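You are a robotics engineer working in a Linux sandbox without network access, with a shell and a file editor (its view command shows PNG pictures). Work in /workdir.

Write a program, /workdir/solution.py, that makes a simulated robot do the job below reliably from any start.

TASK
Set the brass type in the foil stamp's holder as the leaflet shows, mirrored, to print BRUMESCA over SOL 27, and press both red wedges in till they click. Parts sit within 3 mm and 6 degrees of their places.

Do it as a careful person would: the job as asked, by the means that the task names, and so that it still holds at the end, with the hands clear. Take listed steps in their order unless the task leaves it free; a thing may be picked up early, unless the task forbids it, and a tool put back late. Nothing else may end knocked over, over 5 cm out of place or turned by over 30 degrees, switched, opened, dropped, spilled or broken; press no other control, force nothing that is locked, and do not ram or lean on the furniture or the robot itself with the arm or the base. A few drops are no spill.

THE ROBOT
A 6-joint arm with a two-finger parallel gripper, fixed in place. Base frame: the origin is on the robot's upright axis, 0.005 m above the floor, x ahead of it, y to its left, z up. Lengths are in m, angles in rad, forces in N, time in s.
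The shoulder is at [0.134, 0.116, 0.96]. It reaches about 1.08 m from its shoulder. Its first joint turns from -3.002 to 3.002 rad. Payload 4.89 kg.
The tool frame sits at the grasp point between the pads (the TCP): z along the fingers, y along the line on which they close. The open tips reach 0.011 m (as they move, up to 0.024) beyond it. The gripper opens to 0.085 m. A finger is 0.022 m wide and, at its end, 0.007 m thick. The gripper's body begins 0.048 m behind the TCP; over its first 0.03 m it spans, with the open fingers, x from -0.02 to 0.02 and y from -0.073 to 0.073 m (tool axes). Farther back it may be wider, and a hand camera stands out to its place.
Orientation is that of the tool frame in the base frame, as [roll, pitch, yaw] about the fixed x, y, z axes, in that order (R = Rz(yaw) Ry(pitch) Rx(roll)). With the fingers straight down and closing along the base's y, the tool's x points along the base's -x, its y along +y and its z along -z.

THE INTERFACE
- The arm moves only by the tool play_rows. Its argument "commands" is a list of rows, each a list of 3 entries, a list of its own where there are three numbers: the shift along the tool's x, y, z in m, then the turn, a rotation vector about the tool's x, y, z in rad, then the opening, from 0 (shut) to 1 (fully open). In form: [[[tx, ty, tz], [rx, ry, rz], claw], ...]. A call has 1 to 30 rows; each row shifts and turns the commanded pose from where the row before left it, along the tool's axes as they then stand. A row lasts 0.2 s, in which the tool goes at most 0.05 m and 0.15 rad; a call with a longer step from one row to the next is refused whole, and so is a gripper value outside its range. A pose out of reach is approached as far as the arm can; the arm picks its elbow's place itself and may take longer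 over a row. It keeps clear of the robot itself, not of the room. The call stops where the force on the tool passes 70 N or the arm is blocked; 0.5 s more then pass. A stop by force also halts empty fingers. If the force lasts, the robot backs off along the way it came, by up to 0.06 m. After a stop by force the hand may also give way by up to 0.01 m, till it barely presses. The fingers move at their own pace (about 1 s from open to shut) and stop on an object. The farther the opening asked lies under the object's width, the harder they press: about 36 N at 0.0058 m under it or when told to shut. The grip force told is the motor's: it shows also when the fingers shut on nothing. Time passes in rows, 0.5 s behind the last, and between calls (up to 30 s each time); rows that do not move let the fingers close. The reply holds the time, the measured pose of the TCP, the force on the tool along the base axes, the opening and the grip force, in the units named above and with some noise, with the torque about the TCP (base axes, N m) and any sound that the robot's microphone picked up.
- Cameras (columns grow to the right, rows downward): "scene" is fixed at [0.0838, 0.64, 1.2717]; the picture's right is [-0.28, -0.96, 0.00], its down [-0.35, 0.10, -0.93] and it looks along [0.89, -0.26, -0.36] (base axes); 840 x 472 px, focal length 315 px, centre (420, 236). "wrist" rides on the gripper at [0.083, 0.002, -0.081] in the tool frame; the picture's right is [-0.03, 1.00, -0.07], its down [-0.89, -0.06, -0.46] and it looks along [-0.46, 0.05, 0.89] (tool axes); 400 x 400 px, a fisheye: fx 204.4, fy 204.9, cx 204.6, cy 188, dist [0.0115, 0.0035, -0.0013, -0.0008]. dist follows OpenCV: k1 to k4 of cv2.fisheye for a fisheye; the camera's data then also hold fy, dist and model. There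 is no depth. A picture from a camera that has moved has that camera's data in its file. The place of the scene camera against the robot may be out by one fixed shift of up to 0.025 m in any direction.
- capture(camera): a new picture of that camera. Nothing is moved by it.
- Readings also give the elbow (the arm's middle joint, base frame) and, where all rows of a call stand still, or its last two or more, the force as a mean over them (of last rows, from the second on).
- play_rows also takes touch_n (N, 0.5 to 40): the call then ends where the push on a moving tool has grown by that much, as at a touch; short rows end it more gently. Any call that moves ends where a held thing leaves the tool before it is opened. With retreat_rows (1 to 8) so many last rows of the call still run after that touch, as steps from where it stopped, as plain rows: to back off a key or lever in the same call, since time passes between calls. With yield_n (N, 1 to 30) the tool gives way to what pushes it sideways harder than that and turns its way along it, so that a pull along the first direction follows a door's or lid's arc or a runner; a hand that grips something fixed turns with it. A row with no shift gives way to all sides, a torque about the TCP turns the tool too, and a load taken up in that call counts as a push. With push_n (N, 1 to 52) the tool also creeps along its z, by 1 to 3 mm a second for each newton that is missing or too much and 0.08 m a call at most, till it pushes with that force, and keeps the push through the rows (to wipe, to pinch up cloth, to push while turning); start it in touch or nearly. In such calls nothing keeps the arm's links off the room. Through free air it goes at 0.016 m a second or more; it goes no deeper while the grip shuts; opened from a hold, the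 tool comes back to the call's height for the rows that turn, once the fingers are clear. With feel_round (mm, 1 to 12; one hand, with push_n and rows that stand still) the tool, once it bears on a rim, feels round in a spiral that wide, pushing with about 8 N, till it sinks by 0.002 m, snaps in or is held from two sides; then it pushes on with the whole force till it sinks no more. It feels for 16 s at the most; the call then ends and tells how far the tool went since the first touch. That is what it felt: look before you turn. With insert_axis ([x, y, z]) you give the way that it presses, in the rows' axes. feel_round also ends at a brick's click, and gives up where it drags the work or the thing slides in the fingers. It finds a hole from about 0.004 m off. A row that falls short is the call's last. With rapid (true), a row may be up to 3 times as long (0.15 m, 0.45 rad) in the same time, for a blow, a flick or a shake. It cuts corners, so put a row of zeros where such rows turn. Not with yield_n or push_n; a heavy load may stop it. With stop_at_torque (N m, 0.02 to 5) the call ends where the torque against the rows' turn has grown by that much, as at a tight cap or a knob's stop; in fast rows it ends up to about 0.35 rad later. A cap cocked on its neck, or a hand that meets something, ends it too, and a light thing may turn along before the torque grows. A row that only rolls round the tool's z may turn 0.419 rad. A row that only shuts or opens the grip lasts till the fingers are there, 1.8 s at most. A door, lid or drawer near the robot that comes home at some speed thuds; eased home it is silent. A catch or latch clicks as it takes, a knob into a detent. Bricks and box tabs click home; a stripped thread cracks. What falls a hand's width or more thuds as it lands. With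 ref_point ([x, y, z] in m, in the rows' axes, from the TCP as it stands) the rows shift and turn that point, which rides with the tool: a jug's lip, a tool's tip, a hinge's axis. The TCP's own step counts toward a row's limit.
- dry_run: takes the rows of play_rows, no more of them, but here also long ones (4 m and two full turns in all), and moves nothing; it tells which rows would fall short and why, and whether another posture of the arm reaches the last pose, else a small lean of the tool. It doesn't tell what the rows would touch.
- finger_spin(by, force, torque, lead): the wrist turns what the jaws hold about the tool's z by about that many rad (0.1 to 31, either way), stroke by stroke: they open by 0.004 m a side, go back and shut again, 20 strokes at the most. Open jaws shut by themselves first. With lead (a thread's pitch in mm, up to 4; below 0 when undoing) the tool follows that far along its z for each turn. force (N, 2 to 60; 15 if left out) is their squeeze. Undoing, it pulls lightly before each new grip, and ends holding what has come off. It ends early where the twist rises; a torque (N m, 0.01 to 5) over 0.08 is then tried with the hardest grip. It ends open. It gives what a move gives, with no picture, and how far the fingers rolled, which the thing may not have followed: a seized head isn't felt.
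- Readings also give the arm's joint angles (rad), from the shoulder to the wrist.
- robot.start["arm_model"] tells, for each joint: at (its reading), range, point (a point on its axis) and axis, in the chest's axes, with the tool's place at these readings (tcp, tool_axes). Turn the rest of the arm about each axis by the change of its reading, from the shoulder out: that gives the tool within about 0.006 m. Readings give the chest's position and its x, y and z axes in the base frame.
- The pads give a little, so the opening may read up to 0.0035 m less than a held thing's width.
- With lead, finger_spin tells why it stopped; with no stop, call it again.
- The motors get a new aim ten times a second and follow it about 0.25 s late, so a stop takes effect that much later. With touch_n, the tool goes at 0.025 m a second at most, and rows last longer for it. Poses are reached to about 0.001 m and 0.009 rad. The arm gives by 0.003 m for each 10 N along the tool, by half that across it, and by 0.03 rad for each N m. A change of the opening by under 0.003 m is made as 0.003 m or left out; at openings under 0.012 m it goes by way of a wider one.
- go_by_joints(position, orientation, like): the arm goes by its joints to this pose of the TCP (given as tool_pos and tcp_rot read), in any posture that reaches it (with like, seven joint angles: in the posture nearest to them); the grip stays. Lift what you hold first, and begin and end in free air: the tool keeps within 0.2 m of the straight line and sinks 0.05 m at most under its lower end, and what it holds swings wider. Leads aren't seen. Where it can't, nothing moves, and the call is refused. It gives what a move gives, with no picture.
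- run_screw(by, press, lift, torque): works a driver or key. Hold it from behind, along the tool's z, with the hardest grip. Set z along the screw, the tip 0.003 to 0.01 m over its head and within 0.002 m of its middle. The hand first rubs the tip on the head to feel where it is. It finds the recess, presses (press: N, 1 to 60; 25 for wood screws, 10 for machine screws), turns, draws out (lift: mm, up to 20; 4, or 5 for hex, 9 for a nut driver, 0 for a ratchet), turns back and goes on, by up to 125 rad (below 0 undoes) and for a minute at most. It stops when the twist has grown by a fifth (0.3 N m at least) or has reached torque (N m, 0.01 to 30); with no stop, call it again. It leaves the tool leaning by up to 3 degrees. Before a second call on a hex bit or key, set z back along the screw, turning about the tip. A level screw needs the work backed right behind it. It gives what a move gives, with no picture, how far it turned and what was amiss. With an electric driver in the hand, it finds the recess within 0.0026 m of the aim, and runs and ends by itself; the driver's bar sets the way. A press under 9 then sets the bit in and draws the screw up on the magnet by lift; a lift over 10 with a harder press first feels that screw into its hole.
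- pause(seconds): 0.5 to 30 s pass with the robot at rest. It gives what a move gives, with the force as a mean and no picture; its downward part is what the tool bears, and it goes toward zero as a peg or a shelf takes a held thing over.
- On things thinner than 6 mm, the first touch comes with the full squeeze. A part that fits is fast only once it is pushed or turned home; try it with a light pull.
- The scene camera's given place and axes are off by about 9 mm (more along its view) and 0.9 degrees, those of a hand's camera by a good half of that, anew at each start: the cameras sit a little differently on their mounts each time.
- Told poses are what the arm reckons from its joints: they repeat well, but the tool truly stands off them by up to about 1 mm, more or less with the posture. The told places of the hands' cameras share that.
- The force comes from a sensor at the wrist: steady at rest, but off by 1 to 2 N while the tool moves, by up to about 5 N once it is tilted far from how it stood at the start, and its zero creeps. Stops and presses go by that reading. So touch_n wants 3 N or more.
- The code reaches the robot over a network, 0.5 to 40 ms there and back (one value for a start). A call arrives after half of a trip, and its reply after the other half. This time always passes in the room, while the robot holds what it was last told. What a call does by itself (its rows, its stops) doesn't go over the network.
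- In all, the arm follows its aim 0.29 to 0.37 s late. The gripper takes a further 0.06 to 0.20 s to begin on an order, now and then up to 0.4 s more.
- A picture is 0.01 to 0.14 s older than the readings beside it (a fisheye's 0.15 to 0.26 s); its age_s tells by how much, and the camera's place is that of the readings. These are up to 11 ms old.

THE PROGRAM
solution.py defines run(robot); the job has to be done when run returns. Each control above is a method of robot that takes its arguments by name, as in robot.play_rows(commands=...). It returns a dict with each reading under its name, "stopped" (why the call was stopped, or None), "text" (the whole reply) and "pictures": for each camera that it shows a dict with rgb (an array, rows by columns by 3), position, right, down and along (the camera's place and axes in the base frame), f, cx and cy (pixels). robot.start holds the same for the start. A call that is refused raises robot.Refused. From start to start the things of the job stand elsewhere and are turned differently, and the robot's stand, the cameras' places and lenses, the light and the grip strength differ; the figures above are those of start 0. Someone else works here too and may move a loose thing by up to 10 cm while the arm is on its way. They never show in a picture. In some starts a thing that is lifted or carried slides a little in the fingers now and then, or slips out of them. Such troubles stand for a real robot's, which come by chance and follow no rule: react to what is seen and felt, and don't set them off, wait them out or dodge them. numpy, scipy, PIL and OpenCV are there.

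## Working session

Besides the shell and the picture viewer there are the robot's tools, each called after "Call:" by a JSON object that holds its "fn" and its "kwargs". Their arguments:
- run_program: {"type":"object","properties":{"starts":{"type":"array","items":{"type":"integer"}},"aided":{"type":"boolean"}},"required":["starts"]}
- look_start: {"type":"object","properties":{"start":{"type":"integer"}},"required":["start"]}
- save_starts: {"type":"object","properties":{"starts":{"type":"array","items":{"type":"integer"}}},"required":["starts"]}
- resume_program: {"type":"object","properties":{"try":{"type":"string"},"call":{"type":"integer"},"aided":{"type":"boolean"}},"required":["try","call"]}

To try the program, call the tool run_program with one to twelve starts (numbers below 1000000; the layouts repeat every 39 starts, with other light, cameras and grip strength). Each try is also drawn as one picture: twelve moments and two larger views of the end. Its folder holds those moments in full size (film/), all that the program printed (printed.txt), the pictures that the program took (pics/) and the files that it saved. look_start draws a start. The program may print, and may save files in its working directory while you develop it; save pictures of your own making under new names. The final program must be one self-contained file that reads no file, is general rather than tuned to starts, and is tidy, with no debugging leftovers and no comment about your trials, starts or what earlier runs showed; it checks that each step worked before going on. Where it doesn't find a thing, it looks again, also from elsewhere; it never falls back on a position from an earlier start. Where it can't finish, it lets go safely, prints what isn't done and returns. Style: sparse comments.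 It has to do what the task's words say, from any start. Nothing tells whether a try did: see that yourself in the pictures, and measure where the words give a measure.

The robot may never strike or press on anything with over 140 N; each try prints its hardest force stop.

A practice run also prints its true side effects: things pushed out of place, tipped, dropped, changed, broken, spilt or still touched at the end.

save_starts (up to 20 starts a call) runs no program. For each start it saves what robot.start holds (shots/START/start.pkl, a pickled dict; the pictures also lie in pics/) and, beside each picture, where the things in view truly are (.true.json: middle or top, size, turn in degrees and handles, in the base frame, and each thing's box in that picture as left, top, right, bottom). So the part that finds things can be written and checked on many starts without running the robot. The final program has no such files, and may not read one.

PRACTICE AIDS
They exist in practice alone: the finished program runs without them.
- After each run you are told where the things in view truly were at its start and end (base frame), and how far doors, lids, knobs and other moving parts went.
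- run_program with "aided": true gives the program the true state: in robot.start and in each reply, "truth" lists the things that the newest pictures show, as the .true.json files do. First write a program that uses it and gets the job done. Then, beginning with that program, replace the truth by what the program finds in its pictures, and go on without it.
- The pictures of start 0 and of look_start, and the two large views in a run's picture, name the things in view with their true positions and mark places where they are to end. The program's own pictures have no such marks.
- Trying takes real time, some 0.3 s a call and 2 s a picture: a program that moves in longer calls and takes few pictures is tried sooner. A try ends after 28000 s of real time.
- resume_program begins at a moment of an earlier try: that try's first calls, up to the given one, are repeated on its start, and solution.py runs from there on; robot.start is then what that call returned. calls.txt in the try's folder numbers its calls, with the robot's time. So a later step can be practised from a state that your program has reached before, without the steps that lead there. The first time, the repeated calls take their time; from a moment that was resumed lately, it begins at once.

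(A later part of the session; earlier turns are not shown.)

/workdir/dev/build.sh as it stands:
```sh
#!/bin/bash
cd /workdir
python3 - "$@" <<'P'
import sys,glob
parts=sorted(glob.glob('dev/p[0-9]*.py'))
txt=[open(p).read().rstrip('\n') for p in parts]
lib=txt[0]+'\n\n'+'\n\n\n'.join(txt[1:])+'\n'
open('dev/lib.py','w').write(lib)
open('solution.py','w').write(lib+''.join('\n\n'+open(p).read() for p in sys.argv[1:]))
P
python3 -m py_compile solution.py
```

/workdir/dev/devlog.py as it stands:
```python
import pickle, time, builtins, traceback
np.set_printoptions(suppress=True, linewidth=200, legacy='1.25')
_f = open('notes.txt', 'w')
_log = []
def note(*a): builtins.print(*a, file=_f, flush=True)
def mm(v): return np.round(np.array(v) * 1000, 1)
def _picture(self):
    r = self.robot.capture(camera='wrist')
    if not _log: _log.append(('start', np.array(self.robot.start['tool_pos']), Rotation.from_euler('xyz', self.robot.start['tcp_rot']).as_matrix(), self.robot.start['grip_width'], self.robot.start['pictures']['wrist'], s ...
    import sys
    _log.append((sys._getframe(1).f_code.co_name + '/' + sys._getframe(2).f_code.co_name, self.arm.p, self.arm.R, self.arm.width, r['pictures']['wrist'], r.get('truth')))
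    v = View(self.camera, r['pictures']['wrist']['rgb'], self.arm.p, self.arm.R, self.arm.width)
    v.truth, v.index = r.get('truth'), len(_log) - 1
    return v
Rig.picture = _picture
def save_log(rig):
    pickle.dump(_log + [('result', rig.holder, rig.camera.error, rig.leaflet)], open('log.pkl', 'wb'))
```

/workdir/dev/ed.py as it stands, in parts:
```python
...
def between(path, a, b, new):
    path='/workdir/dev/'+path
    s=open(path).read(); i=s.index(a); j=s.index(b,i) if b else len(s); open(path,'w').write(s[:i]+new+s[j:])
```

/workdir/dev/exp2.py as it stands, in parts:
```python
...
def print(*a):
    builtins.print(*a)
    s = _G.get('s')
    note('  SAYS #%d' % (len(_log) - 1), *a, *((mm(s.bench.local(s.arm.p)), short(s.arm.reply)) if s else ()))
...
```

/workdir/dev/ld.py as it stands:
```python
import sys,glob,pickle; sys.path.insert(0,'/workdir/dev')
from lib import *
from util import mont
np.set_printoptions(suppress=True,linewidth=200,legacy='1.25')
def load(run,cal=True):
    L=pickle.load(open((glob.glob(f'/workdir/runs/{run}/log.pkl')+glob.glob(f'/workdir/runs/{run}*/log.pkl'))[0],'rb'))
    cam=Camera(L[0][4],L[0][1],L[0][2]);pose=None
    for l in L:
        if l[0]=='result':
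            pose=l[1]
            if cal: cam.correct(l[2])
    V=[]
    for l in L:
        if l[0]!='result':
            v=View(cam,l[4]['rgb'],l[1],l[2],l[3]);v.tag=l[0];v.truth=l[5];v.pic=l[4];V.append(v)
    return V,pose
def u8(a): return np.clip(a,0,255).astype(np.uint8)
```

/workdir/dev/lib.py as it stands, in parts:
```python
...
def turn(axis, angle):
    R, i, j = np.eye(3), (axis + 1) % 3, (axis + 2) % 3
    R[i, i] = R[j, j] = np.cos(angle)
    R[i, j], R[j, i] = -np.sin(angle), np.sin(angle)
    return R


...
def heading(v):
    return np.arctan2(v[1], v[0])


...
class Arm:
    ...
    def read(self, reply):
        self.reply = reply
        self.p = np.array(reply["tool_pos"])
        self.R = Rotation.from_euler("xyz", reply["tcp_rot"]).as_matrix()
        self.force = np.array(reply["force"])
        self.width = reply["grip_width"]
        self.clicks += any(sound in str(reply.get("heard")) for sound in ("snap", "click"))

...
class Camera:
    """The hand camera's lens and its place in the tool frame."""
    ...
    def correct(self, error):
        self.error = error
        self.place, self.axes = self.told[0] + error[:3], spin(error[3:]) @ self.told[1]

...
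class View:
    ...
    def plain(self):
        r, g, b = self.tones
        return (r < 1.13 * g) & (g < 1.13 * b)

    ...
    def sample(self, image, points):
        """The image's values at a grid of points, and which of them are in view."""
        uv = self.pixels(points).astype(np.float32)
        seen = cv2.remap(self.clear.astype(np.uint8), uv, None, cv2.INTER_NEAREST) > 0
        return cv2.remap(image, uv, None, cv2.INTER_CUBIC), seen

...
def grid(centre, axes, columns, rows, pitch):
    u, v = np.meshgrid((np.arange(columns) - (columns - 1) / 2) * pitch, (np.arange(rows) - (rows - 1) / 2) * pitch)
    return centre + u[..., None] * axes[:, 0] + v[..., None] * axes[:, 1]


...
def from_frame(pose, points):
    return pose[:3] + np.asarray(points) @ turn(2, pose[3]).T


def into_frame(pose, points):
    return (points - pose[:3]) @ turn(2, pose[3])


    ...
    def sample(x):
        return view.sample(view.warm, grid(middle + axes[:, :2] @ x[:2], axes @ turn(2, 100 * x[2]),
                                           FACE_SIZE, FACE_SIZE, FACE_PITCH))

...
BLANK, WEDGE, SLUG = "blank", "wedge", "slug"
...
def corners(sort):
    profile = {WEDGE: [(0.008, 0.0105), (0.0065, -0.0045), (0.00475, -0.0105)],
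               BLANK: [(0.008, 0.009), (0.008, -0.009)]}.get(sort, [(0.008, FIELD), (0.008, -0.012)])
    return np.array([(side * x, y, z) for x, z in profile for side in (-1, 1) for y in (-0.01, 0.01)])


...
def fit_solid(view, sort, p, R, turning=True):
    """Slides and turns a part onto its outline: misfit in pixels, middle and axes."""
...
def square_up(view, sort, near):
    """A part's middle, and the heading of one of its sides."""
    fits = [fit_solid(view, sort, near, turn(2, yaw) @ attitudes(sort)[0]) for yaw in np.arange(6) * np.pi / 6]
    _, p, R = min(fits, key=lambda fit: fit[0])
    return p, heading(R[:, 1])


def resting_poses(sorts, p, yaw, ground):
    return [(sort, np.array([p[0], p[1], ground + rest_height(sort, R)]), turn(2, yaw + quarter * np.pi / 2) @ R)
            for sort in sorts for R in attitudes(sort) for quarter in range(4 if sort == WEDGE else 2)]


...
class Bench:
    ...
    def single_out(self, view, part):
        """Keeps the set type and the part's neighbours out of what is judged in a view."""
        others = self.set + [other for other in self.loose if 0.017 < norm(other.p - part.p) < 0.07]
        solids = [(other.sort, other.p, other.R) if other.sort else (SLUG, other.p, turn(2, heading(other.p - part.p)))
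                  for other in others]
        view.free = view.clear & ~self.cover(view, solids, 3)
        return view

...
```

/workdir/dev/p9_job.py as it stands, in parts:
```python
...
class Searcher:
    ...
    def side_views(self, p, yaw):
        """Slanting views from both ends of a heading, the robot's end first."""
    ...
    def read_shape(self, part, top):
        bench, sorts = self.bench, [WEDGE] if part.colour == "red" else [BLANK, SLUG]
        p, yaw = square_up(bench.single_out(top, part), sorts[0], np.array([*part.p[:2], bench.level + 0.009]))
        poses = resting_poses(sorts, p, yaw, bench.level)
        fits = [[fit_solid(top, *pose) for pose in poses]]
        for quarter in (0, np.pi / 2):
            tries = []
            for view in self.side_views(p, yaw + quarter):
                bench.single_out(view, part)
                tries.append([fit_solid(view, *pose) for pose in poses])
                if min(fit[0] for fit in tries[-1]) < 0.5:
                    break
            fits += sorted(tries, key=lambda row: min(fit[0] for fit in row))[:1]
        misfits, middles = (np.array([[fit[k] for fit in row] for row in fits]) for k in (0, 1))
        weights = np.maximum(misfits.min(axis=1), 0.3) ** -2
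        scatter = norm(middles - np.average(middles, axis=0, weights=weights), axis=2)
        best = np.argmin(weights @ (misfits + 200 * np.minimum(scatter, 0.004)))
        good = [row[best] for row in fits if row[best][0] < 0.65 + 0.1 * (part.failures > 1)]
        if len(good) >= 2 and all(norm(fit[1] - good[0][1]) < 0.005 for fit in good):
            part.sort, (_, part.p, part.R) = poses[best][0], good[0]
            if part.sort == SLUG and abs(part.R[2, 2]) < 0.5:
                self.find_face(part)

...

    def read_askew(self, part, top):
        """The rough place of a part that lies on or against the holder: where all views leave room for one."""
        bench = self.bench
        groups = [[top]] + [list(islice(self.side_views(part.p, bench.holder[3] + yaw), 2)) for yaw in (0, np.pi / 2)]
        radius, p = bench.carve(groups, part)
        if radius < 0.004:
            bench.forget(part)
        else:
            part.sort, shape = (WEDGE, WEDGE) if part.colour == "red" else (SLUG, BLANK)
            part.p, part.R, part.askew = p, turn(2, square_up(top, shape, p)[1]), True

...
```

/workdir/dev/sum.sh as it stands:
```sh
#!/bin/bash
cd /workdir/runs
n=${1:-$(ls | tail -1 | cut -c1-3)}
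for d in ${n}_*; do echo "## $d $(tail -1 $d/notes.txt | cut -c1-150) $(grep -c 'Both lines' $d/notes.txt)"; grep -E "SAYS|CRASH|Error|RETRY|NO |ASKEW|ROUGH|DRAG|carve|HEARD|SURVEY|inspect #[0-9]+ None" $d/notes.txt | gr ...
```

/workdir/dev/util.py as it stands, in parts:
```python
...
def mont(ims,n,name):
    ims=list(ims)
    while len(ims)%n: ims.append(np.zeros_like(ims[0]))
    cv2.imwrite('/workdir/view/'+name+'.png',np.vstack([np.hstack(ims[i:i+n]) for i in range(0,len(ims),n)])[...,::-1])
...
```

View /workdir/view/a.png

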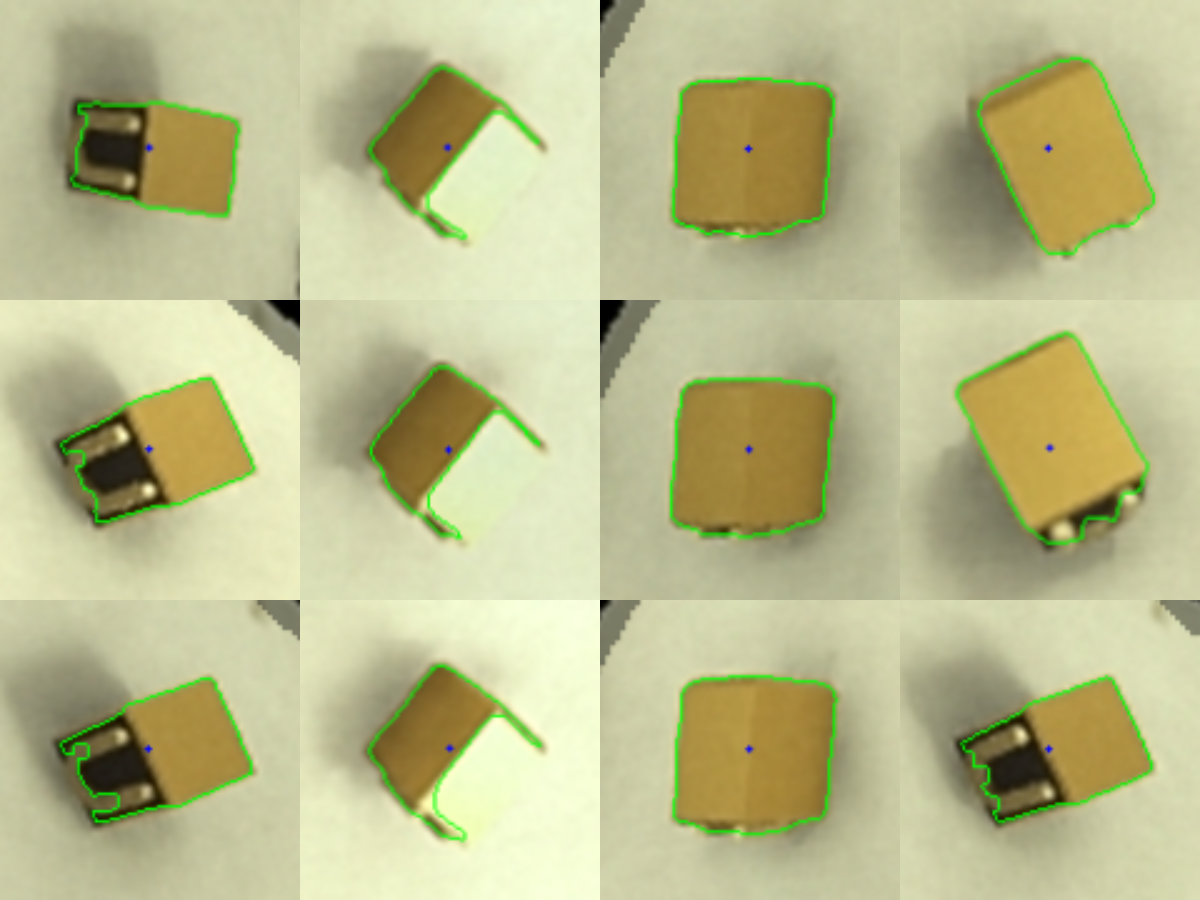

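```bash
cd /workdir && cat dev/ed.py && ./py - <<'E'
s=open('dev/p9_job.py').read()
a=s.index('            if part.sort == SLUG and abs(part.R[2, 2]) < 0.5:')
b=s.index('    def read_askew')
new='''            if part.sort != WEDGE and abs(part.R[2, 2]) < 0.5:
                self.find_face(part, top)

    def find_face(self, part, top):
        """Settles at which end toppled brass has its letter; the blank is plain at both."""
        high, low = corners(part.sort)[[0, -1], 2]
        middle, axis = part.p + (high + low) / 2 * part.R[:, 2], part.R[:, 2]
        contrast = {1: 0.1, -1: 0.1}
        for view in self.side_views(middle, heading(axis)):
            end = int(np.sign((view.eye - middle) @ axis))
            face = grid(middle + end * (high - low) / 2 * axis, part.R, 9, 12, 0.001)
            contrast[end] = np.log(view.sample(view.grey, face)[0] + 10).std()
            if contrast[end] < 0.08 and (part.sort == SLUG or contrast[-end] < 0.08):
                break
        if contrast[-1] > contrast[1]:
            part.p, part.R = 2 * middle - part.p, part.R @ turn(0, np.pi)
        if part.sort == BLANK and max(contrast.values()) > 0.14:
            part.sort, (_, part.p, part.R) = SLUG, fit_solid(top, SLUG, part.p, part.R)

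'''
open('dev/p9_job.py','w').write(s[:a]+new+s[b:])
E
dev/build.sh dev/devlog.py dev/exp2.py; cat > /tmp/a.py <<'E'
from lay import *
V,pose=load('025_start25')
for top,sides,c in ((101,(102,103,104),[0.135,-0.096,0.01]),(231,(232,233,234),[0.1338,-0.0957,0.01]),(304,(305,306,307),[0.1337,-0.0954,0.01])):
    p=from_frame(pose,c)
    t=[t for t in V[top].truth if 'letter u' in t['name']][0]
    p0,yaw=square_up(V[top],BLANK,p)
    P=resting_poses([BLANK],p0,yaw,pose[2])
    F=np.array([[fit_solid(V[i],*q)[0] for q in P] for i in (top,)+sides]);print(F.round(2))
    for k in (4,5):
        m,q,R=fit_solid(V[top],*P[k])
        for i in sides:
            end=np.sign((V[i].eye-q)@R[:,2])
            print(k,i,round(abs((V[i].eye-q)@R[:,2]),2),end,np.log(V[i].sample(V[i].grey,grid(q+end*.009*R[:,2],R,9,12,.001))[0]+10).std().round(2),end=' | ')
        m,q2,R2=fit_solid(V[top],SLUG,q,R);print(round(m,2),((q2-t['centre'])*1000).round(1))
E
./py - < /tmp/a.py
```

```text
def sub(path, a, b):
    path='/workdir/dev/'+path
    s=open(path).read(); assert s.count(a)==1, (path,a,s.count(a)); open(path,'w').write(s.replace(a,b))
def between(path, a, b, new):
    path='/workdir/dev/'+path
    s=open(path).read(); i=s.index(a); j=s.index(b,i) if b else len(s); open(path,'w').write(s[:i]+new+s[j:])
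[[1.67 0.32 1.53 0.96 1.39 0.73]
 [1.58 0.3  1.43 0.93 1.04 0.26]
 [1.36 1.   1.28 1.02 1.35 1.24]
 [1.08 0.97 0.85 1.03 1.1  0.84]]
4 102 0.02 -1.0 0.18 | 4 103 0.12 -1.0 0.06 | 4 104 0.12 1.0 0.04 | 1.78 [1.5 0.2 0.5]
5 102 0.12 -1.0 0.51 | 5 103 0.0 -1.0 0.37 | 5 104 0.0 -1.0 0.02 | 0.59 [0.9 0.3 0.5]
[[1.36 0.43 1.36 0.83 1.28 0.56]
 [1.18 0.34 1.17 0.82 0.94 0.31]
 [1.31 1.   1.2  1.01 1.28 1.21]
 [1.14 0.91 0.86 0.97 1.15 0.84]]
4 232 0.0 -1.0 0.14 | 4 233 0.12 -1.0 0.06 | 4 234 0.12 1.0 0.04 | 1.45 [3.2 4.1 0.5]
5 232 0.12 -1.0 0.47 | 5 233 0.0 -1.0 0.32 | 5 234 0.0 -1.0 0.04 | 0.72 [0.1 1.2 0.5]
[[1.37 0.42 1.37 0.85 1.25 0.6 ]
 [1.44 0.32 1.45 0.94 1.04 0.28]
 [1.28 1.03 1.18 1.02 1.23 1.16]
 [1.11 0.98 0.87 1.02 1.13 0.84]]
4 305 0.0 1.0 0.06 | 4 306 0.12 -1.0 0.05 | 4 307 0.12 1.0 0.04 | 1.5 [3.  4.4 0.5]
5 305 0.12 -1.0 0.48 | 5 306 0.0 -1.0 0.33 | 5 307 0.0 -1.0 0.04 | 0.69 [0.2 1.4 0.5]
```

```bash
cd /workdir && ./py - <<'E'
from ed import *
between('p9_job.py','        best = np.argmin(weights @','    def read_askew','''        order = np.argsort(weights @ (misfits + 200 * np.minimum(scatter, 0.004)))
        good = [row[order[0]] for row in fits if row[order[0]][0] < 0.65 + 0.1 * (part.failures > 1)]
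        if len(good) >= 2 and all(norm(fit[1] - good[0][1]) < 0.005 for fit in good):
            part.sort, (_, part.p, part.R) = poses[order[0]][0], good[0]
        toppled = [fits[0][i] for i in order if poses[i][0] == SLUG and abs(poses[i][2][2, 2]) < 0.5]
        if part.sort == SLUG and abs(part.R[2, 2]) < 0.5:
            self.find_face(part, part.p, part.R)
        elif toppled and toppled[0][0] < (1.2 if part.sort else 0.75):
            self.find_face(part, *toppled[0][1:])

    def find_face(self, part, p, R):
        """Looks at the ends of what may be a toppled slug: it has its letter at one, and the other is plain."""
        middle, axis = p - 0.00075 * R[:, 2], R[:, 2]
        contrast = {1: 0.1, -1: 0.1}
        for view in self.side_views(middle, heading(axis)):
            end = int(np.sign((view.eye - middle) @ axis))
            face = grid(middle + end * 0.01125 * axis, R, 9, 11, 0.001)
            if view.sample(np.float32(self.bench.single_out(view, part).free), face)[0].mean() > 0.9:
                contrast[end] = np.log(view.sample(view.grey, face)[0] + 10).std()
            if contrast[end] < 0.08 and (part.sort == SLUG or contrast[-end] != 0.1):
                break
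        if contrast[-1] > contrast[1]:
            p, R = 2 * middle - p, R @ turn(0, np.pi)
        if max(contrast.values()) > 0.15 or (part.sort == SLUG and abs(part.R[2, 2]) < 0.5):
            part.sort, part.p, part.R = SLUG, p, R

''')
E
dev/build.sh dev/devlog.py dev/exp2.py; ./py dev/shapes.py; cat > /tmp/a.py <<'E'
from lay import *
S=pickle.load(open('/workdir/dev/shapefit.pkl','rb'));SS=pickle.load(open('/workdir/dev/shapes.pkl','rb'))
out=[]
for name,n,said,t,pose,poses,F,eyes,yaw in S:
    if 'wedge' in t['name']: continue
    c=[c for c in SS[name] if c[6]==n][0]
    cam=Camera(c[3][4],c[3][1],c[3][2]);cam.correct(c[4])
    M=np.array([[f[0] for f in r] for r in F]);w=np.maximum(M.min(1),.3)**-2
    order=np.argsort(w@M)
    i=[i for i in order if poses[i][0]==SLUG and abs(poses[i][2][2,2])<.5][0]
    m,p,R=F[0][i];mid=p-.00075*R[:,2];cs=[]
    for v in c[5][1:]:
        v=View(cam,v[3],*v[:3]);d=(v.eye-mid)@R[:,2]
        if abs(d)>.07: cs.append(round(float(np.log(v.sample(v.grey,grid(mid+np.sign(d)*.01125*R[:,2],R,9,11,.001))[0]+10).std()),2))
    out.append((t['name'].split()[0],int(round(t['tilt'],-1)),round(m,2),cs))
for k in sorted(set(o[:2] for o in out)):
    print(k,[(o[2],o[3]) for o in out if o[:2]==k][:70])
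E
./py - < /tmp/a.py | cut -c1-1500
```

```text
Counter({('wedge', 'locking', 80): 103, ('blank', 'blank', 0): 50, ('wedge', 'locking', 0): 45, ('slug', 'letter', 90): 25, ('None', 'letter', 90): 10, ('slug', 'letter', 180): 8, ('blank', 'blank', 90): 7, ('blank', 'letter', 180): 5, ('slug', 'figure', 90): 5, ('blank', 'letter', 90): 3, ('None', 'blank', 0): 2, ('wedge', 'locking', 180): 2, ('None', 'letter', 180): 2, ('blank', 'letter', 0): 1, ('slug', 'figure', 180): 1, ('None', 'locking', 80): 1, ('slug', 'figure', 0): 1})
('blank', 0) [(1.08, [0.07]), (1.04, [0.05]), (0.71, [0.05]), (0.7, [0.03]), (0.84, [0.04]), (0.93, [0.04]), (0.72, [0.06]), (0.69, [0.04]), (0.8, [0.06, 0.04]), (0.88, [0.04]), (0.7, [0.05]), (0.88, [0.05]), (0.68, [0.04, 0.04]), (0.71, [0.04]), (0.77, [0.05]), (0.71, [0.05]), (0.72, [0.05]), (0.74, [0.04]), (0.85, [0.04]), (0.74, [0.04]), (0.73, [0.04]), (0.77, [0.04]), (0.76, [0.04]), (0.73, [0.04]), (0.72, [0.04]), (0.76, [0.03]), (0.7, [0.03]), (0.74, [0.03]), (1.12, [0.02, 0.03]), (0.87, [0.03])]
('figure', 90) [(0.37, [0.03, 0.03]), (0.46, [0.03, 0.03, 0.39])]
('figure', 180) [(0.78, [0.03])]
('letter', 90) [(0.35, [0.04, 0.04, 0.29]), (0.39, [0.05, 0.03, 0.32]), (0.28, [0.44, 0.47, 0.04, 0.45]), (0.3, [0.04, 0.04, 0.31, 0.05]), (0.29, [0.05, 0.05, 0.42]), (0.63, [0.03, 0.4, 0.02]), (0.29, [0.03, 0.34, 0.04]), (0.62, [0.05, 0.43, 0.02]), (0.71, [0.04, 0.43, 0.03]), (0.21, [0.05, 0.38, 0.07]), (0.64, [0.03, 0.42, 0.02]), (0.63, [0.04, 0.38, 0.02]), (0.61, [0.03, 0.43, 0.02]), (0.35, [0.03, 0.03]), (0.44, [0.27, 0.27, 0.04, 0.24]), (0.46, [0.19, 0.19, 0.02, 0.17]), (0.43, [0.25, 0.23, 0.02, 0.17]), (0.37, [0.33, 0.33, 0.03, 0.22]), (0.53, [0.03, 0.03]), (0.36, [0.23, 0.04, 0.23, 0.04]), (0.32, [0.26, 0.03, 0.25])]
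('letter', 180) [(0.69, [0.04, 0.04]), (0.79, [0.05]), (0.82, [0.04]), (0.71, [0.03]), (0.98, [0.04]), (0.88, [0.04]), (0.72, [0.04]), (0.7, [0.04]), (0.83, [0.04]), (0.85, [0.04]), (0.82, [0.05]), (0.74, [0.02]), (0.76, [0.02])]
```

Call:
{"fn": "run_program", "kwargs": {"starts": [29,30,31,32,33], "aided": true}}

```text
start 29: the program ran to its end; ended at 732 s after 422 calls; force stops 0; side effects: none; picture: runs/026_start29/film.png
truly, at the start (base frame, m): letter b slug middle [0.571, 0.726, 0.761], turned 21.0 degrees; letter r slug middle [0.489, 0.628, 0.761], turned -57.0 degrees; letter u slug middle [0.133, 0.574, 0.761], turned -140.0 degrees; letter m slug middle [0.356, 0.797, 0.761], turned -172.0 degrees; letter e slug middle [0.279, 0.642, 0.761], turned 56.0 degrees; letter s slug middle [0.148, 0.617, 0.761], turned -110.0 degrees; letter c slug middle [0.191, 0.741, 0.761], turned -127.0 degrees; letter a slug middle [0.554, 0.682, 0.761], turned 58.0 degrees; letter s slug middle [0.332, 0.611, 0.761], turned 26.0 degrees; letter o slug middle [0.565, 0.836, 0.761], turned 127.0 degrees; letter l slug middle [0.311, 0.526, 0.761], turned -69.0 degrees; blank slug middle [0.347, 0.544, 0.758], turned 147.0 degrees; figure two slug middle [0.215, 0.646, 0.761], turned -127.0 degrees; figure seven slug middle [-0.007, 0.575, 0.761], turned -126.0 degrees; locking wedge middle [0.402, 0.59, 0.757], turned -70.0 degrees; locking wedge middle [0.64, 0.801, 0.757], turned -26.0 degrees
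truly, at the end (base frame, m): letter b slug middle [0.405, 0.751, 0.773], turned 6.0 degrees; letter r slug middle [0.389, 0.749, 0.773], turned 6.0 degrees; letter u slug middle [0.374, 0.748, 0.773], turned 6.0 degrees; letter m slug middle [0.357, 0.746, 0.773], turned 6.0 degrees; letter e slug middle [0.341, 0.745, 0.773], turned 6.0 degrees; letter s slug middle [0.395, 0.696, 0.773], turned 6.0 degrees; letter c slug middle [0.309, 0.741, 0.773], turned 6.0 degrees; letter a slug middle [0.293, 0.739, 0.773], turned 6.0 degrees; letter s slug middle [0.325, 0.742, 0.773], turned -174.0 degrees; letter o slug middle [0.379, 0.694, 0.773], turned -174.0 degrees; letter l slug middle [0.363, 0.692, 0.773], turned 6.0 degrees; blank slug middle [0.347, 0.69, 0.77], turned 6.0 degrees; figure two slug middle [0.33, 0.689, 0.773], turned 6.0 degrees; figure seven slug middle [0.314, 0.687, 0.773], turned 6.0 degrees; locking wedge middle [0.276, 0.738, 0.772], turned 6.0 degrees; locking wedge middle [0.297, 0.686, 0.772], turned 6.0 degrees
B: it did not lift
Both lines are set and locked.

start 30: the program ran to its end; ended at 895 s after 508 calls; force stops 0; side effects: none; picture: runs/026_start30/film.png
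truly, at the start (base frame, m): letter b slug middle [0.596, 0.64, 0.753], turned -14.0 degrees; letter r slug middle [0.163, 0.68, 0.753], turned 36.0 degrees; letter u slug middle [0.342, 0.658, 0.753], turned 153.0 degrees; letter m slug middle [0.497, 0.844, 0.753], turned -34.0 degrees; letter e slug middle [0.635, 0.867, 0.753], turned -157.0 degrees; letter s slug middle [0.385, 0.568, 0.753], turned -116.0 degrees; letter c slug middle [0.143, 0.754, 0.753], turned -108.0 degrees; letter a slug middle [0.025, 0.524, 0.753], turned -169.0 degrees; letter s slug middle [0.458, 0.623, 0.753], turned 62.0 degrees; letter o slug middle [0.305, 0.6, 0.753], turned 85.0 degrees; letter l slug middle [0.423, 0.69, 0.753], turned -46.0 degrees; blank slug middle [0.131, 0.612, 0.75], turned 9.0 degrees; figure two slug middle [0.089, 0.559, 0.753], turned -96.0 degrees; figure seven slug middle [0.023, 0.8, 0.753], turned 114.0 degrees; locking wedge middle [0.177, 0.591, 0.749], turned 94.0 degrees; locking wedge middle [0.592, 0.725, 0.749], turned -75.0 degrees
truly, at the end (base frame, m): letter b slug middle [0.374, 0.781, 0.765], turned 10.0 degrees; letter r slug middle [0.358, 0.778, 0.765], turned 10.0 degrees; letter u slug middle [0.343, 0.775, 0.765], turned 11.0 degrees; letter m slug middle [0.326, 0.772, 0.765], turned 11.0 degrees; letter e slug middle [0.31, 0.77, 0.765], turned 11.0 degrees; letter s slug middle [0.294, 0.766, 0.765], turned 11.0 degrees; letter c slug middle [0.279, 0.764, 0.765], turned 11.0 degrees; letter a slug middle [0.262, 0.76, 0.765], turned 11.0 degrees; letter s slug middle [0.368, 0.724, 0.765], turned -170.0 degrees; letter o slug middle [0.352, 0.722, 0.765], turned -170.0 degrees; letter l slug middle [0.336, 0.719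, 0.765], turned 10.0 degrees; blank slug middle [0.32, 0.716, 0.762], turned -170.0 degrees; figure two slug middle [0.304, 0.714, 0.765], turned 11.0 degrees; figure seven slug middle [0.288, 0.71, 0.765], turned 10.0 degrees; locking wedge middle [0.246, 0.757, 0.764], turned 11.0 degrees; locking wedge middle [0.272, 0.707, 0.764], turned 11.0 degrees
C: it did not lift
Both lines are set and locked.

start 31: the program ran to its end; ended at 824 s after 472 calls; force stops 0; side effects: none; picture: runs/026_start31/film.png
truly, at the start (base frame, m): letter b slug middle [0.223, 0.535, 0.75], turned 143.0 degrees; letter r slug middle [0.215, 0.489, 0.75], turned -35.0 degrees; letter u slug middle [0.268, 0.551, 0.75], turned 27.0 degrees; letter m slug middle [0.488, 0.558, 0.75], turned 32.0 degrees; letter e slug middle [0.369, 0.593, 0.75], turned -173.0 degrees; letter s slug middle [0.311, 0.492, 0.75], turned 172.0 degrees; letter c slug middle [0.69, 0.77, 0.75], turned -146.0 degrees; letter a slug middle [0.52, 0.598, 0.75], turned 76.0 degrees; letter s slug middle [0.418, 0.558, 0.75], turned -7.0 degrees; letter o slug middle [0.453, 0.514, 0.75], turned -139.0 degrees; letter l slug middle [0.573, 0.665, 0.75], turned 109.0 degrees; blank slug middle [0.223, 0.685, 0.747], turned 96.0 degrees; figure two slug middle [0.349, 0.545, 0.75], turned 129.0 degrees; figure seven slug middle [0.136, 0.672, 0.75], turned 17.0 degrees; locking wedge middle [0.545, 0.733, 0.746], turned 124.0 degrees; locking wedge middle [0.258, 0.734, 0.746], turned 59.0 degrees
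truly, at the end (base frame, m): letter b slug middle [0.464, 0.68, 0.762], turned -3.0 degrees; letter r slug middle [0.448, 0.681, 0.762], turned -3.0 degrees; letter u slug middle [0.432, 0.681, 0.762], turned -3.0 degrees; letter m slug middle [0.415, 0.682, 0.762], turned -3.0 degrees; letter e slug middle [0.399, 0.683, 0.762], turned -3.0 degrees; letter s slug middle [0.383, 0.684, 0.762], turned -3.0 degrees; letter c slug middle [0.367, 0.684, 0.762], turned -3.0 degrees; letter a slug middle [0.351, 0.685, 0.762], turned -3.0 degrees; letter s slug middle [0.445, 0.626, 0.762], turned 177.0 degrees; letter o slug middle [0.429, 0.627, 0.762], turned -3.0 degrees; letter l slug middle [0.413, 0.628, 0.762], turned -3.0 degrees; blank slug middle [0.397, 0.629, 0.759], turned 177.0 degrees; figure two slug middle [0.38, 0.63, 0.762], turned -3.0 degrees; figure seven slug middle [0.364, 0.63, 0.762], turned -3.0 degrees; locking wedge middle [0.334, 0.686, 0.761], turned -3.0 degrees; locking wedge middle [0.348, 0.631, 0.761], turned -3.0 degrees
B: it has slipped out of the fingers
wedge: it did not lift
wedge: it did not lift
Both lines are set and locked.

start 32: the program ran to its end; ended at 791 s after 457 calls; force stops 0; side effects: none; picture: runs/026_start32/film.png
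truly, at the start (base frame, m): letter b slug middle [0.219, 0.66, 0.748], turned 57.0 degrees; letter r slug middle [0.505, 0.448, 0.748], turned 168.0 degrees; letter u slug middle [0.439, 0.523, 0.748], turned 78.0 degrees; letter e slug middle [0.314, 0.686, 0.748], turned 19.0 degrees; letter s slug middle [0.406, 0.451, 0.748], turned 141.0 degrees; letter c slug middle [0.709, 0.418, 0.748], turned 86.0 degrees; letter a slug middle [0.826, 0.429, 0.748], turned -160.0 degrees; letter s slug middle [0.772, 0.466, 0.748], turned -80.0 degrees; letter o slug middle [0.717, 0.656, 0.748], turned -70.0 degrees; letter l slug middle [0.412, 0.695, 0.748], turned -76.0 degrees; blank slug middle [0.275, 0.664, 0.745], turned 84.0 degrees; figure two slug middle [0.64, 0.647, 0.748], turned 111.0 degrees; figure seven slug middle [0.581, 0.49, 0.748], turned 56.0 degrees; locking wedge middle [0.352, 0.55, 0.744], turned 165.0 degrees; locking wedge middle [0.31, 0.489, 0.744], turned 174.0 degrees; letter p slug middle [0.318, 0.617, 0.748], turned 91.0 degrees
truly, at the end (base frame, m): letter b slug middle [0.632, 0.6, 0.76], turned -11.0 degrees; letter r slug middle [0.616, 0.603, 0.76], turned -11.0 degrees; letter u slug middle [0.6, 0.605, 0.76], turned -11.0 degrees; letter m slug middle [0.585, 0.609, 0.76], turned -11.0 degrees; letter e slug middle [0.568, 0.612, 0.76], turned -11.0 degrees; letter s slug middle [0.553, 0.615, 0.76], turned -11.0 degrees; letter c slug middle [0.537, 0.618, 0.76], turned -11.0 degrees; letter a slug middle [0.521, 0.622, 0.76], turned -11.0 degrees; letter s slug middle [0.605, 0.55, 0.76], turned -11.0 degrees; letter o slug middle [0.59, 0.553, 0.76], turned -11.0 degrees; letter l slug middle [0.574, 0.556, 0.76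], turned -11.0 degrees; blank slug middle [0.558, 0.56, 0.757], turned 169.0 degrees; figure two slug middle [0.542, 0.562, 0.76], turned -11.0 degrees; figure seven slug middle [0.526, 0.565, 0.76], turned -11.0 degrees; locking wedge middle [0.504, 0.625, 0.759], turned -11.0 degrees; locking wedge middle [0.51, 0.569, 0.759], turned -11.0 degrees
L: it has slipped out of the fingers
Both lines are set and locked.

start 33: the program ran to its end; ended at 990 s after 549 calls; force stops 0; side effects: none; picture: runs/026_start33/film.png
truly, at the start (base frame, m): letter b slug middle [0.181, 0.626, 0.751], turned -74.0 degrees; letter r slug middle [0.785, 0.716, 0.751], turned -116.0 degrees; letter u slug middle [0.642, 0.572, 0.751], turned -65.0 degrees; letter m slug middle [0.13, 0.625, 0.751], turned 94.0 degrees; letter e slug middle [0.178, 0.818, 0.751], turned 55.0 degrees; letter s slug middle [0.599, 0.503, 0.751], turned -109.0 degrees; letter c slug middle [0.574, 0.568, 0.751], turned 60.0 degrees; letter a slug middle [0.541, 0.519, 0.751], turned 23.0 degrees; letter s slug middle [0.289, 0.644, 0.751], turned 163.0 degrees; letter o slug middle [0.082, 0.734, 0.751], turned 1.0 degrees; letter l slug middle [0.114, 0.585, 0.751], turned -55.0 degrees; blank slug middle [0.47, 0.623, 0.749], turned -165.0 degrees; figure two slug middle [0.676, 0.476, 0.751], turned 174.0 degrees; figure seven slug middle [0.158, 0.669, 0.751], turned -174.0 degrees; locking wedge middle [0.418, 0.63, 0.748], turned 173.0 degrees; locking wedge middle [0.151, 0.866, 0.748], turned -89.0 degrees
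truly, at the end (base frame, m): 
2: it has slipped out of the fingers
7: it has slipped out of the fingers
wedge: it has slipped out of the fingers
Both lines are set and locked.
```

```bash
cd /workdir && cat dev/fin.py; ./py dev/fin.py 026; dev/sum.sh 026 14; ls runs/026_start33
```

```text
from ld import *
import os
NAMES={'two':'2','seven':'7','four':'4'}
def sort_of(t): return WEDGE if 'wedge' in t['name'] else BLANK if 'blank' in t['name'] else NAMES.get(t['name'].split()[1],t['name'].split()[1].upper())
for d in sorted(glob.glob(f'/workdir/runs/{sys.argv[1]}_*')):
    L=pickle.load(open(d+'/log.pkl','rb'));pose=L[-1][1];T=L[-2][5] or [];worst=[0,0];miss=[]
    for s,pl in SLOTS:
        c=[(norm(into_frame(pose,np.array(t['centre']))-pl),t) for t in T if sort_of(t)==s]
        e,t=min(c,key=lambda x:x[0],default=(1,None))
        if e>0.003: miss.append(s);continue
        a=abs(wrap(np.radians(t['yaw'])-pose[3]));a=np.degrees(min(a,np.pi-a) if s in REVERSIBLE else a)
        worst=[max(worst[0],e),max(worst[1],a,t['tilt'])]
    print(os.path.basename(d),'worst %.1f mm %.1f deg'%(worst[0]*1000,worst[1]),'MISSING %s'%miss if miss else 'all in')
026_start29 worst 1.7 mm 0.3 deg all in
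026_start30 worst 1.9 mm 0.8 deg all in
026_start31 worst 1.1 mm 0.3 deg all in
026_start32 worst 1.8 mm 0.3 deg all in
026_start33 worst 0.0 mm 0.0 deg MISSING ['B', 'R', 'U', 'M', 'E', 'S', 'C', 'A', 'wedge', 'S', 'O', 'L', 'blank', '2', '7', 'wedge']
## 026_start29 END 731.8 118 33 1
  SAYS #18 B: it did not lift [222.7 -16.3  83.5] 70.8 f[-0.3, -0.1, 0.0] w0.0112 stopped in row 4: the held thing left the tool; the commanded pose i
## 026_start30 END 895.4 148 40 1
  inspect #41 None  [  23.6 -198.4   12. ] None [] 13
  SURVEY #47 (0.04, 0.19) 14
  SAYS #60 C: it did not lift [-164.    48.5   84.7] 339.5 f[-0.3, 0.2, -0.9] w0.0112 stopped in row 4: the held thing left the tool; the commanded po
  sits #99 0 NO 
## 026_start31 END 824.2 135 38 1
  SAYS #18 B: it has slipped out of the fingers [-65.9 -49.   84.2] 75.1 f[0.3, -0.5, 0.4] w0.0133 stopped in row 10: the held thing left the tool; th
  SAYS #68 wedge: it did not lift [-163.4  -44.5   85.5] 423.2 f[-0.4, -0.9, 1.3] w0.0081 stopped in row 4: the held thing left the tool; the commande
  SAYS #74 wedge: it did not lift [151.3  74.6  84.3] 448.0 f[1.4, -1.6, 0.7] w0.0133 stopped in row 4: the held thing left the tool; the commanded po
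## 026_start32 END 791.3 128 36 1
  SAYS #78 L: it has slipped out of the fingers [ -4.4 -17.8  84.3] 507.6 f[-0.6, 0.8, 0.8] w0.0132 stopped in row 9: the held thing left the tool; th
    carve #85 brass 10.5 [-91.8 -11.   23. ] [1, 2, 2]
  inspect #85 slug ASKEW [-91.8 -11.   23. ] [0. 0. 1.] [('letter l slug', [-1.0, 0.1, 1.5], 90)] 7
  take [ 0.79  0.61  0.77 -0.    0.   -1.11] ROUGH skew 0.0 w 18.0 16.1 room 4.4 grip 39.3
## 026_start33 END 990.3 164 47 1
  SURVEY #38 (0.04, 0.19) 17
  inspect #74 None  [ 16.  -64.9  12. ] None [('locking wedge', [0.1, -0.3, 3.6], 84)] 10
  SAYS #122 2: it has slipped out of the fingers [ 188.7 -115.8   83.7] 732.9 f[0.9, 0.4, 0.3] w0.0133 stopped in row 9: the held thing left the tool;
  SAYS #130 7: it has slipped out of the fingers [-121.3  -29.    85.6] 787.6 f[0.8, 0.9, -0.1] w0.0133 stopped in row 14: the held thing left the too
  SAYS #146 wedge: it has slipped out of the fingers [  10.8 -118.7   84.4] 884.1 f[0.2, 1.5, 0.1] w0.0133 stopped in row 6: the held thing left the t
calls.txt
film
film.png
log.pkl
notes.txt
pics
printed.txt
solution.py
```

View /workdir/runs/026_start33/film.png

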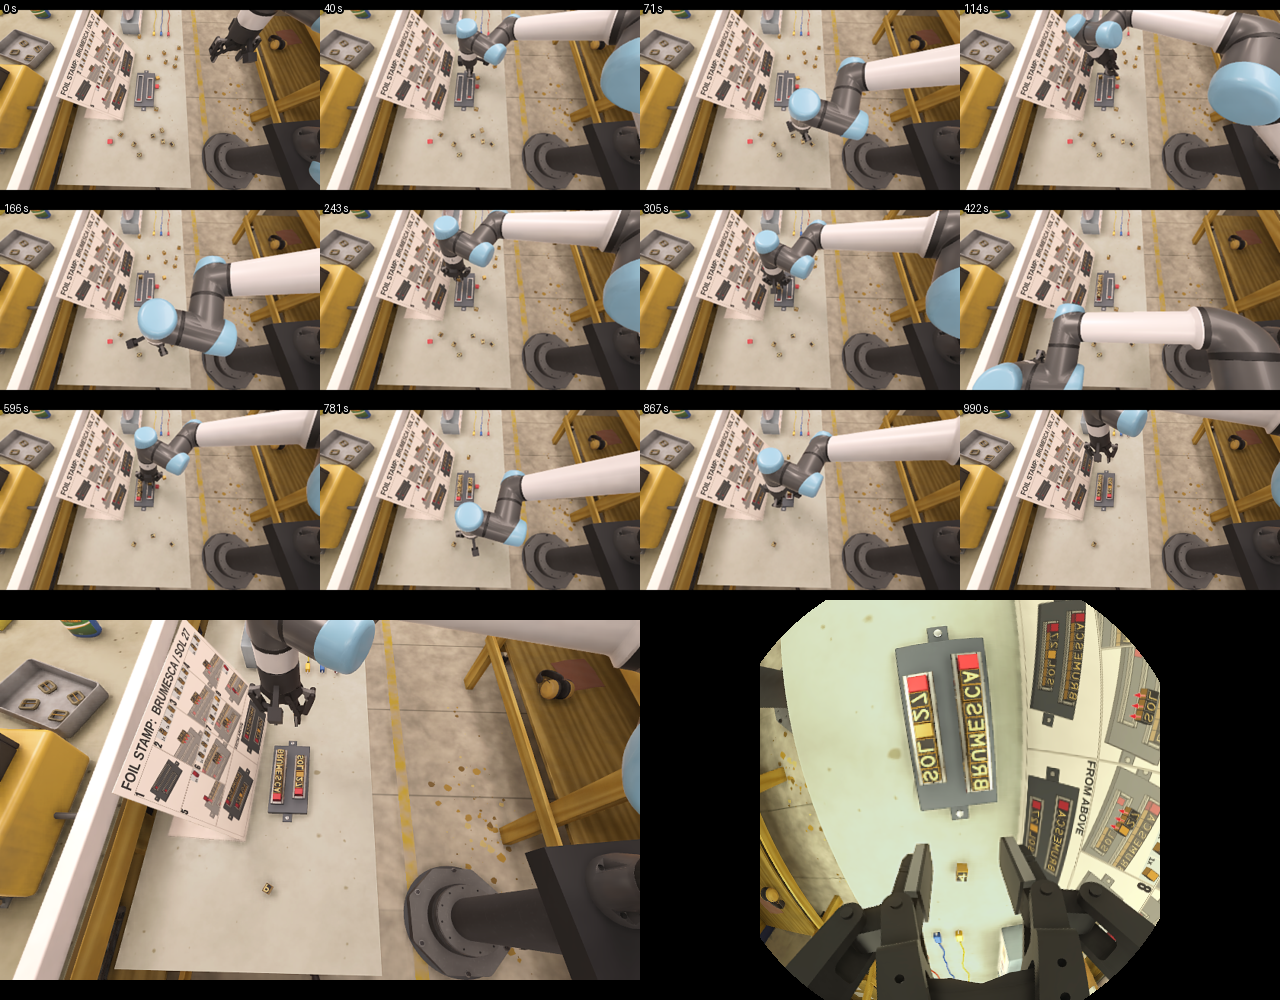

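```bash
cd /workdir && ./py - <<'E'
from ld import *
L=pickle.load(open('runs/026_start33/log.pkl','rb'))
print([ (len(l[5]) if l[5] is not None else None) for l in L[:-1]])
E
tail -32 runs/026_start33/notes.txt | cut -c1-170; tail -5 runs/026_start33/calls.txt | cut -c1-200
```

```text
[16, 16, 16, 16, 16, 16, 16, 16, 16, 16, 16, 16, 16, 16, 16, 16, 16, 16, 16, 16, 16, 16, 16, 16, 16, 16, 16, 16, 16, 16, 16, 16, 16, 16, 16, 16, 16, 16, 16, 16, 16, 16, 16, 16, 16, 16, 16, 16, 16, 16, 16, 16, 16, 16, 16, 16, 16, 16, 16, 16, 16, 16, 16, 16, 16, 16, 16, 16, 16, 16, 16, 16, 16, 16, 16, 16, 16, 16, 16, 16, 16, 16, 16, 16, 16, 16, 16, 16, 16, 16, 16, 16, 16, 16, 16, 16, 16, 16, 16, 16, 16, 16, 16, 16, 16, 16, 16, 16, 16, 16, 16, 16, 16, 16, 16, 16, 16, 16, 16, 16, 0, 0, 0, 0, 0, 0, 0, 0, 0, 0, 0, 0, 0, 0, 0, 0, 0, 0, 0, 0, 0, 0, 0, 0, 0, 0, 0, 0, 0, 0, 0, 0, 0, 0, 0, 0, 0, 0, 0, 0, 0, 0, 0, 0]
  inspect #125 2  [ 216.6 -139.6   12. ] [0. 0. 1.] [] 5
  take [ 0.6   0.66  0.78 -0.    0.    0.08]  skew 0.0 w 20.0 20.0 room 13.4 grip 21.6
  insert #127 seat [[-4.1, -0.0, 0.1]] 
== 14 7 767.4
  inspect #129 7  [-246.   -51.9   12. ] [0. 0. 1.] [] 4
  take [ 1.22  0.56  0.78 -0.    0.   -1.11]  skew 0.0 w 20.0 20.0 room 13.4 grip 21.7
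  insert #130 seat [] 
  SAYS #130 7: it has slipped out of the fingers [-121.3  -29.    85.6] 787.6 f[0.8, 0.9, -0.1] w0.0133 stopped in row 14: the held thing left the tool; the commanded pos
== 14 7 792.5
  inspect #133 7  [-143.5  -35.3   12. ] [0. 0. 1.] [] 4
  take [ 1.09  0.6   0.78 -0.    0.    0.48]  skew 0.0 w 20.0 20.0 room 7.1 grip 21.6
  insert #135 seat [[-4.6, 0.2, 0.0]] 
== 15 wedge 820.2
  inspect #140 wedge  [ 15.7 -64.4   6.9] [-1.   0.   0.1] [] 3
    track #141 [ 0.3 -1.8  0. ]
  take [ 0.87  0.61  0.77 -0.    0.   -2.52]  skew 0.0 w 21.0 21.1 room 3.3 grip 21.7
== 15 wedge 861.9
  inspect #145 wedge  [  13.6 -104.5    6.9] [-1.   0.   0.1] [] 3
  take [ 0.76  0.44  0.77 -0.55  0.19  0.3 ]  skew 0.0 w 20.0 20.0 room 4.3 grip 21.4
  SAYS #146 wedge: it has slipped out of the fingers [  10.8 -118.7   84.4] 884.1 f[0.2, 1.5, 0.1] w0.0133 stopped in row 6: the held thing left the tool; the commanded p
== 15 wedge 888.9
  inspect #151 wedge  [  93.8 -169.     6.9] [-1.   0.   0.1] [] 3
    track #152 [-1.5  0.5  0. ]
  take [0.47 0.56 0.77 0.22 0.54 1.98]  skew 0.0 w 20.0 20.0 room 4.3 grip 22.1
== 15 wedge 921.3
  inspect #158 wedge  [  57.2 -104.    10.5] [0. 0. 1.] [] 3
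  take [ 0.78  0.6   0.78 -0.    0.   -1.12]  skew 0.0 w 20.0 20.0 room 13.4 grip 21.5
  insert #160 seat [[-0.4, 0.5, 1.2]] 
  HEARD snap {'push_n': 40} 983.8
  PRESS 2 16
  SAYS #163 Both lines are set and locked. [69.3 -0.8 91.3] 988.1 f[1.1, 0.5, -0.5] w0.04 
END 990.3 164 47
545 985.0 s play_rows
546 986.1 s play_rows
547 988.1 s play_rows
548 988.1 s capture
549 990.3 s play_rows
```

```bash
cd /workdir && grep -n -B8 -A3 "SAYS #122" runs/026_start33/notes.txt | cut -c1-190; ./py - <<'E'
from lay import *
V,pose=load('026_start33')
mont([u8(V[i].rgb) for i in (118,119,120,121,122,163)],3,'a')
print([(t['name'],(into_frame(pose,np.array(t['centre']))*1000).round()) for t in V[119].truth])
E
```

```text
78-== 12 blank 668.8
79-  inspect #117 blank  [  72.9 -105.4    9. ] [0. 0. 1.] [('blank slug', [0.7, -1.2, -0.4], 180)] 6
80-  take [ 0.77  0.61  0.77 -0.    0.   -0.47]  skew 0.0 w 20.0 20.0 room 12.4 grip 21.6
81-  insert #119 seat [[-3.4, -0.6, 0.3]] 
82-== 13 2 713.9
83-  inspect #121 2  [ 287.3 -191.9   12. ] [0. 0. 1.] [] 5
84-  take [ 0.48  0.67  0.78 -0.    0.   -0.58]  skew 0.0 w 20.0 20.0 room 13.4 grip 22.1
85-  insert #122 seat [] 
86:  SAYS #122 2: it has slipped out of the fingers [ 188.7 -115.8   83.7] 732.9 f[0.9, 0.4, 0.3] w0.0133 stopped in row 9: the held thing left the tool; the commanded pose is 
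87-== 13 2 738.1
88-  inspect #125 2  [ 216.6 -139.6   12. ] [0. 0. 1.] [] 5
89-  take [ 0.6   0.66  0.78 -0.    0.    0.08]  skew 0.0 w 20.0 20.0 room 13.4 grip 21.6
[('letter b slug', array([65., 27., 23.])), ('letter r slug', array([49., 26., 23.])), ('letter u slug', array([33., 26., 23.])), ('letter m slug', array([17., 27., 23.])), ('letter e slug', array([ 1., 27., 23.])), ('letter s slug', array([-15.,  27.,  23.])), ('letter c slug', array([-32.,  27.,  23.])), ('letter a slug', array([-49.,  28.,  23.])), ('letter s slug', array([ 48., -27.,  23.])), ('letter o slug', array([ 32., -28.,  23.])), ('letter l slug', array([ 16., -27.,  23.])), ('blank slug', array([ -4., -26.,  58.])), ('figure two slug', array([ 288., -192.,   11.])), ('figure seven slug', array([-247.,  -52.,   11.])), ('locking wedge', array([ 16., -65.,   8.])), ('locking wedge', array([-65.,  28.,  22.]))]
```

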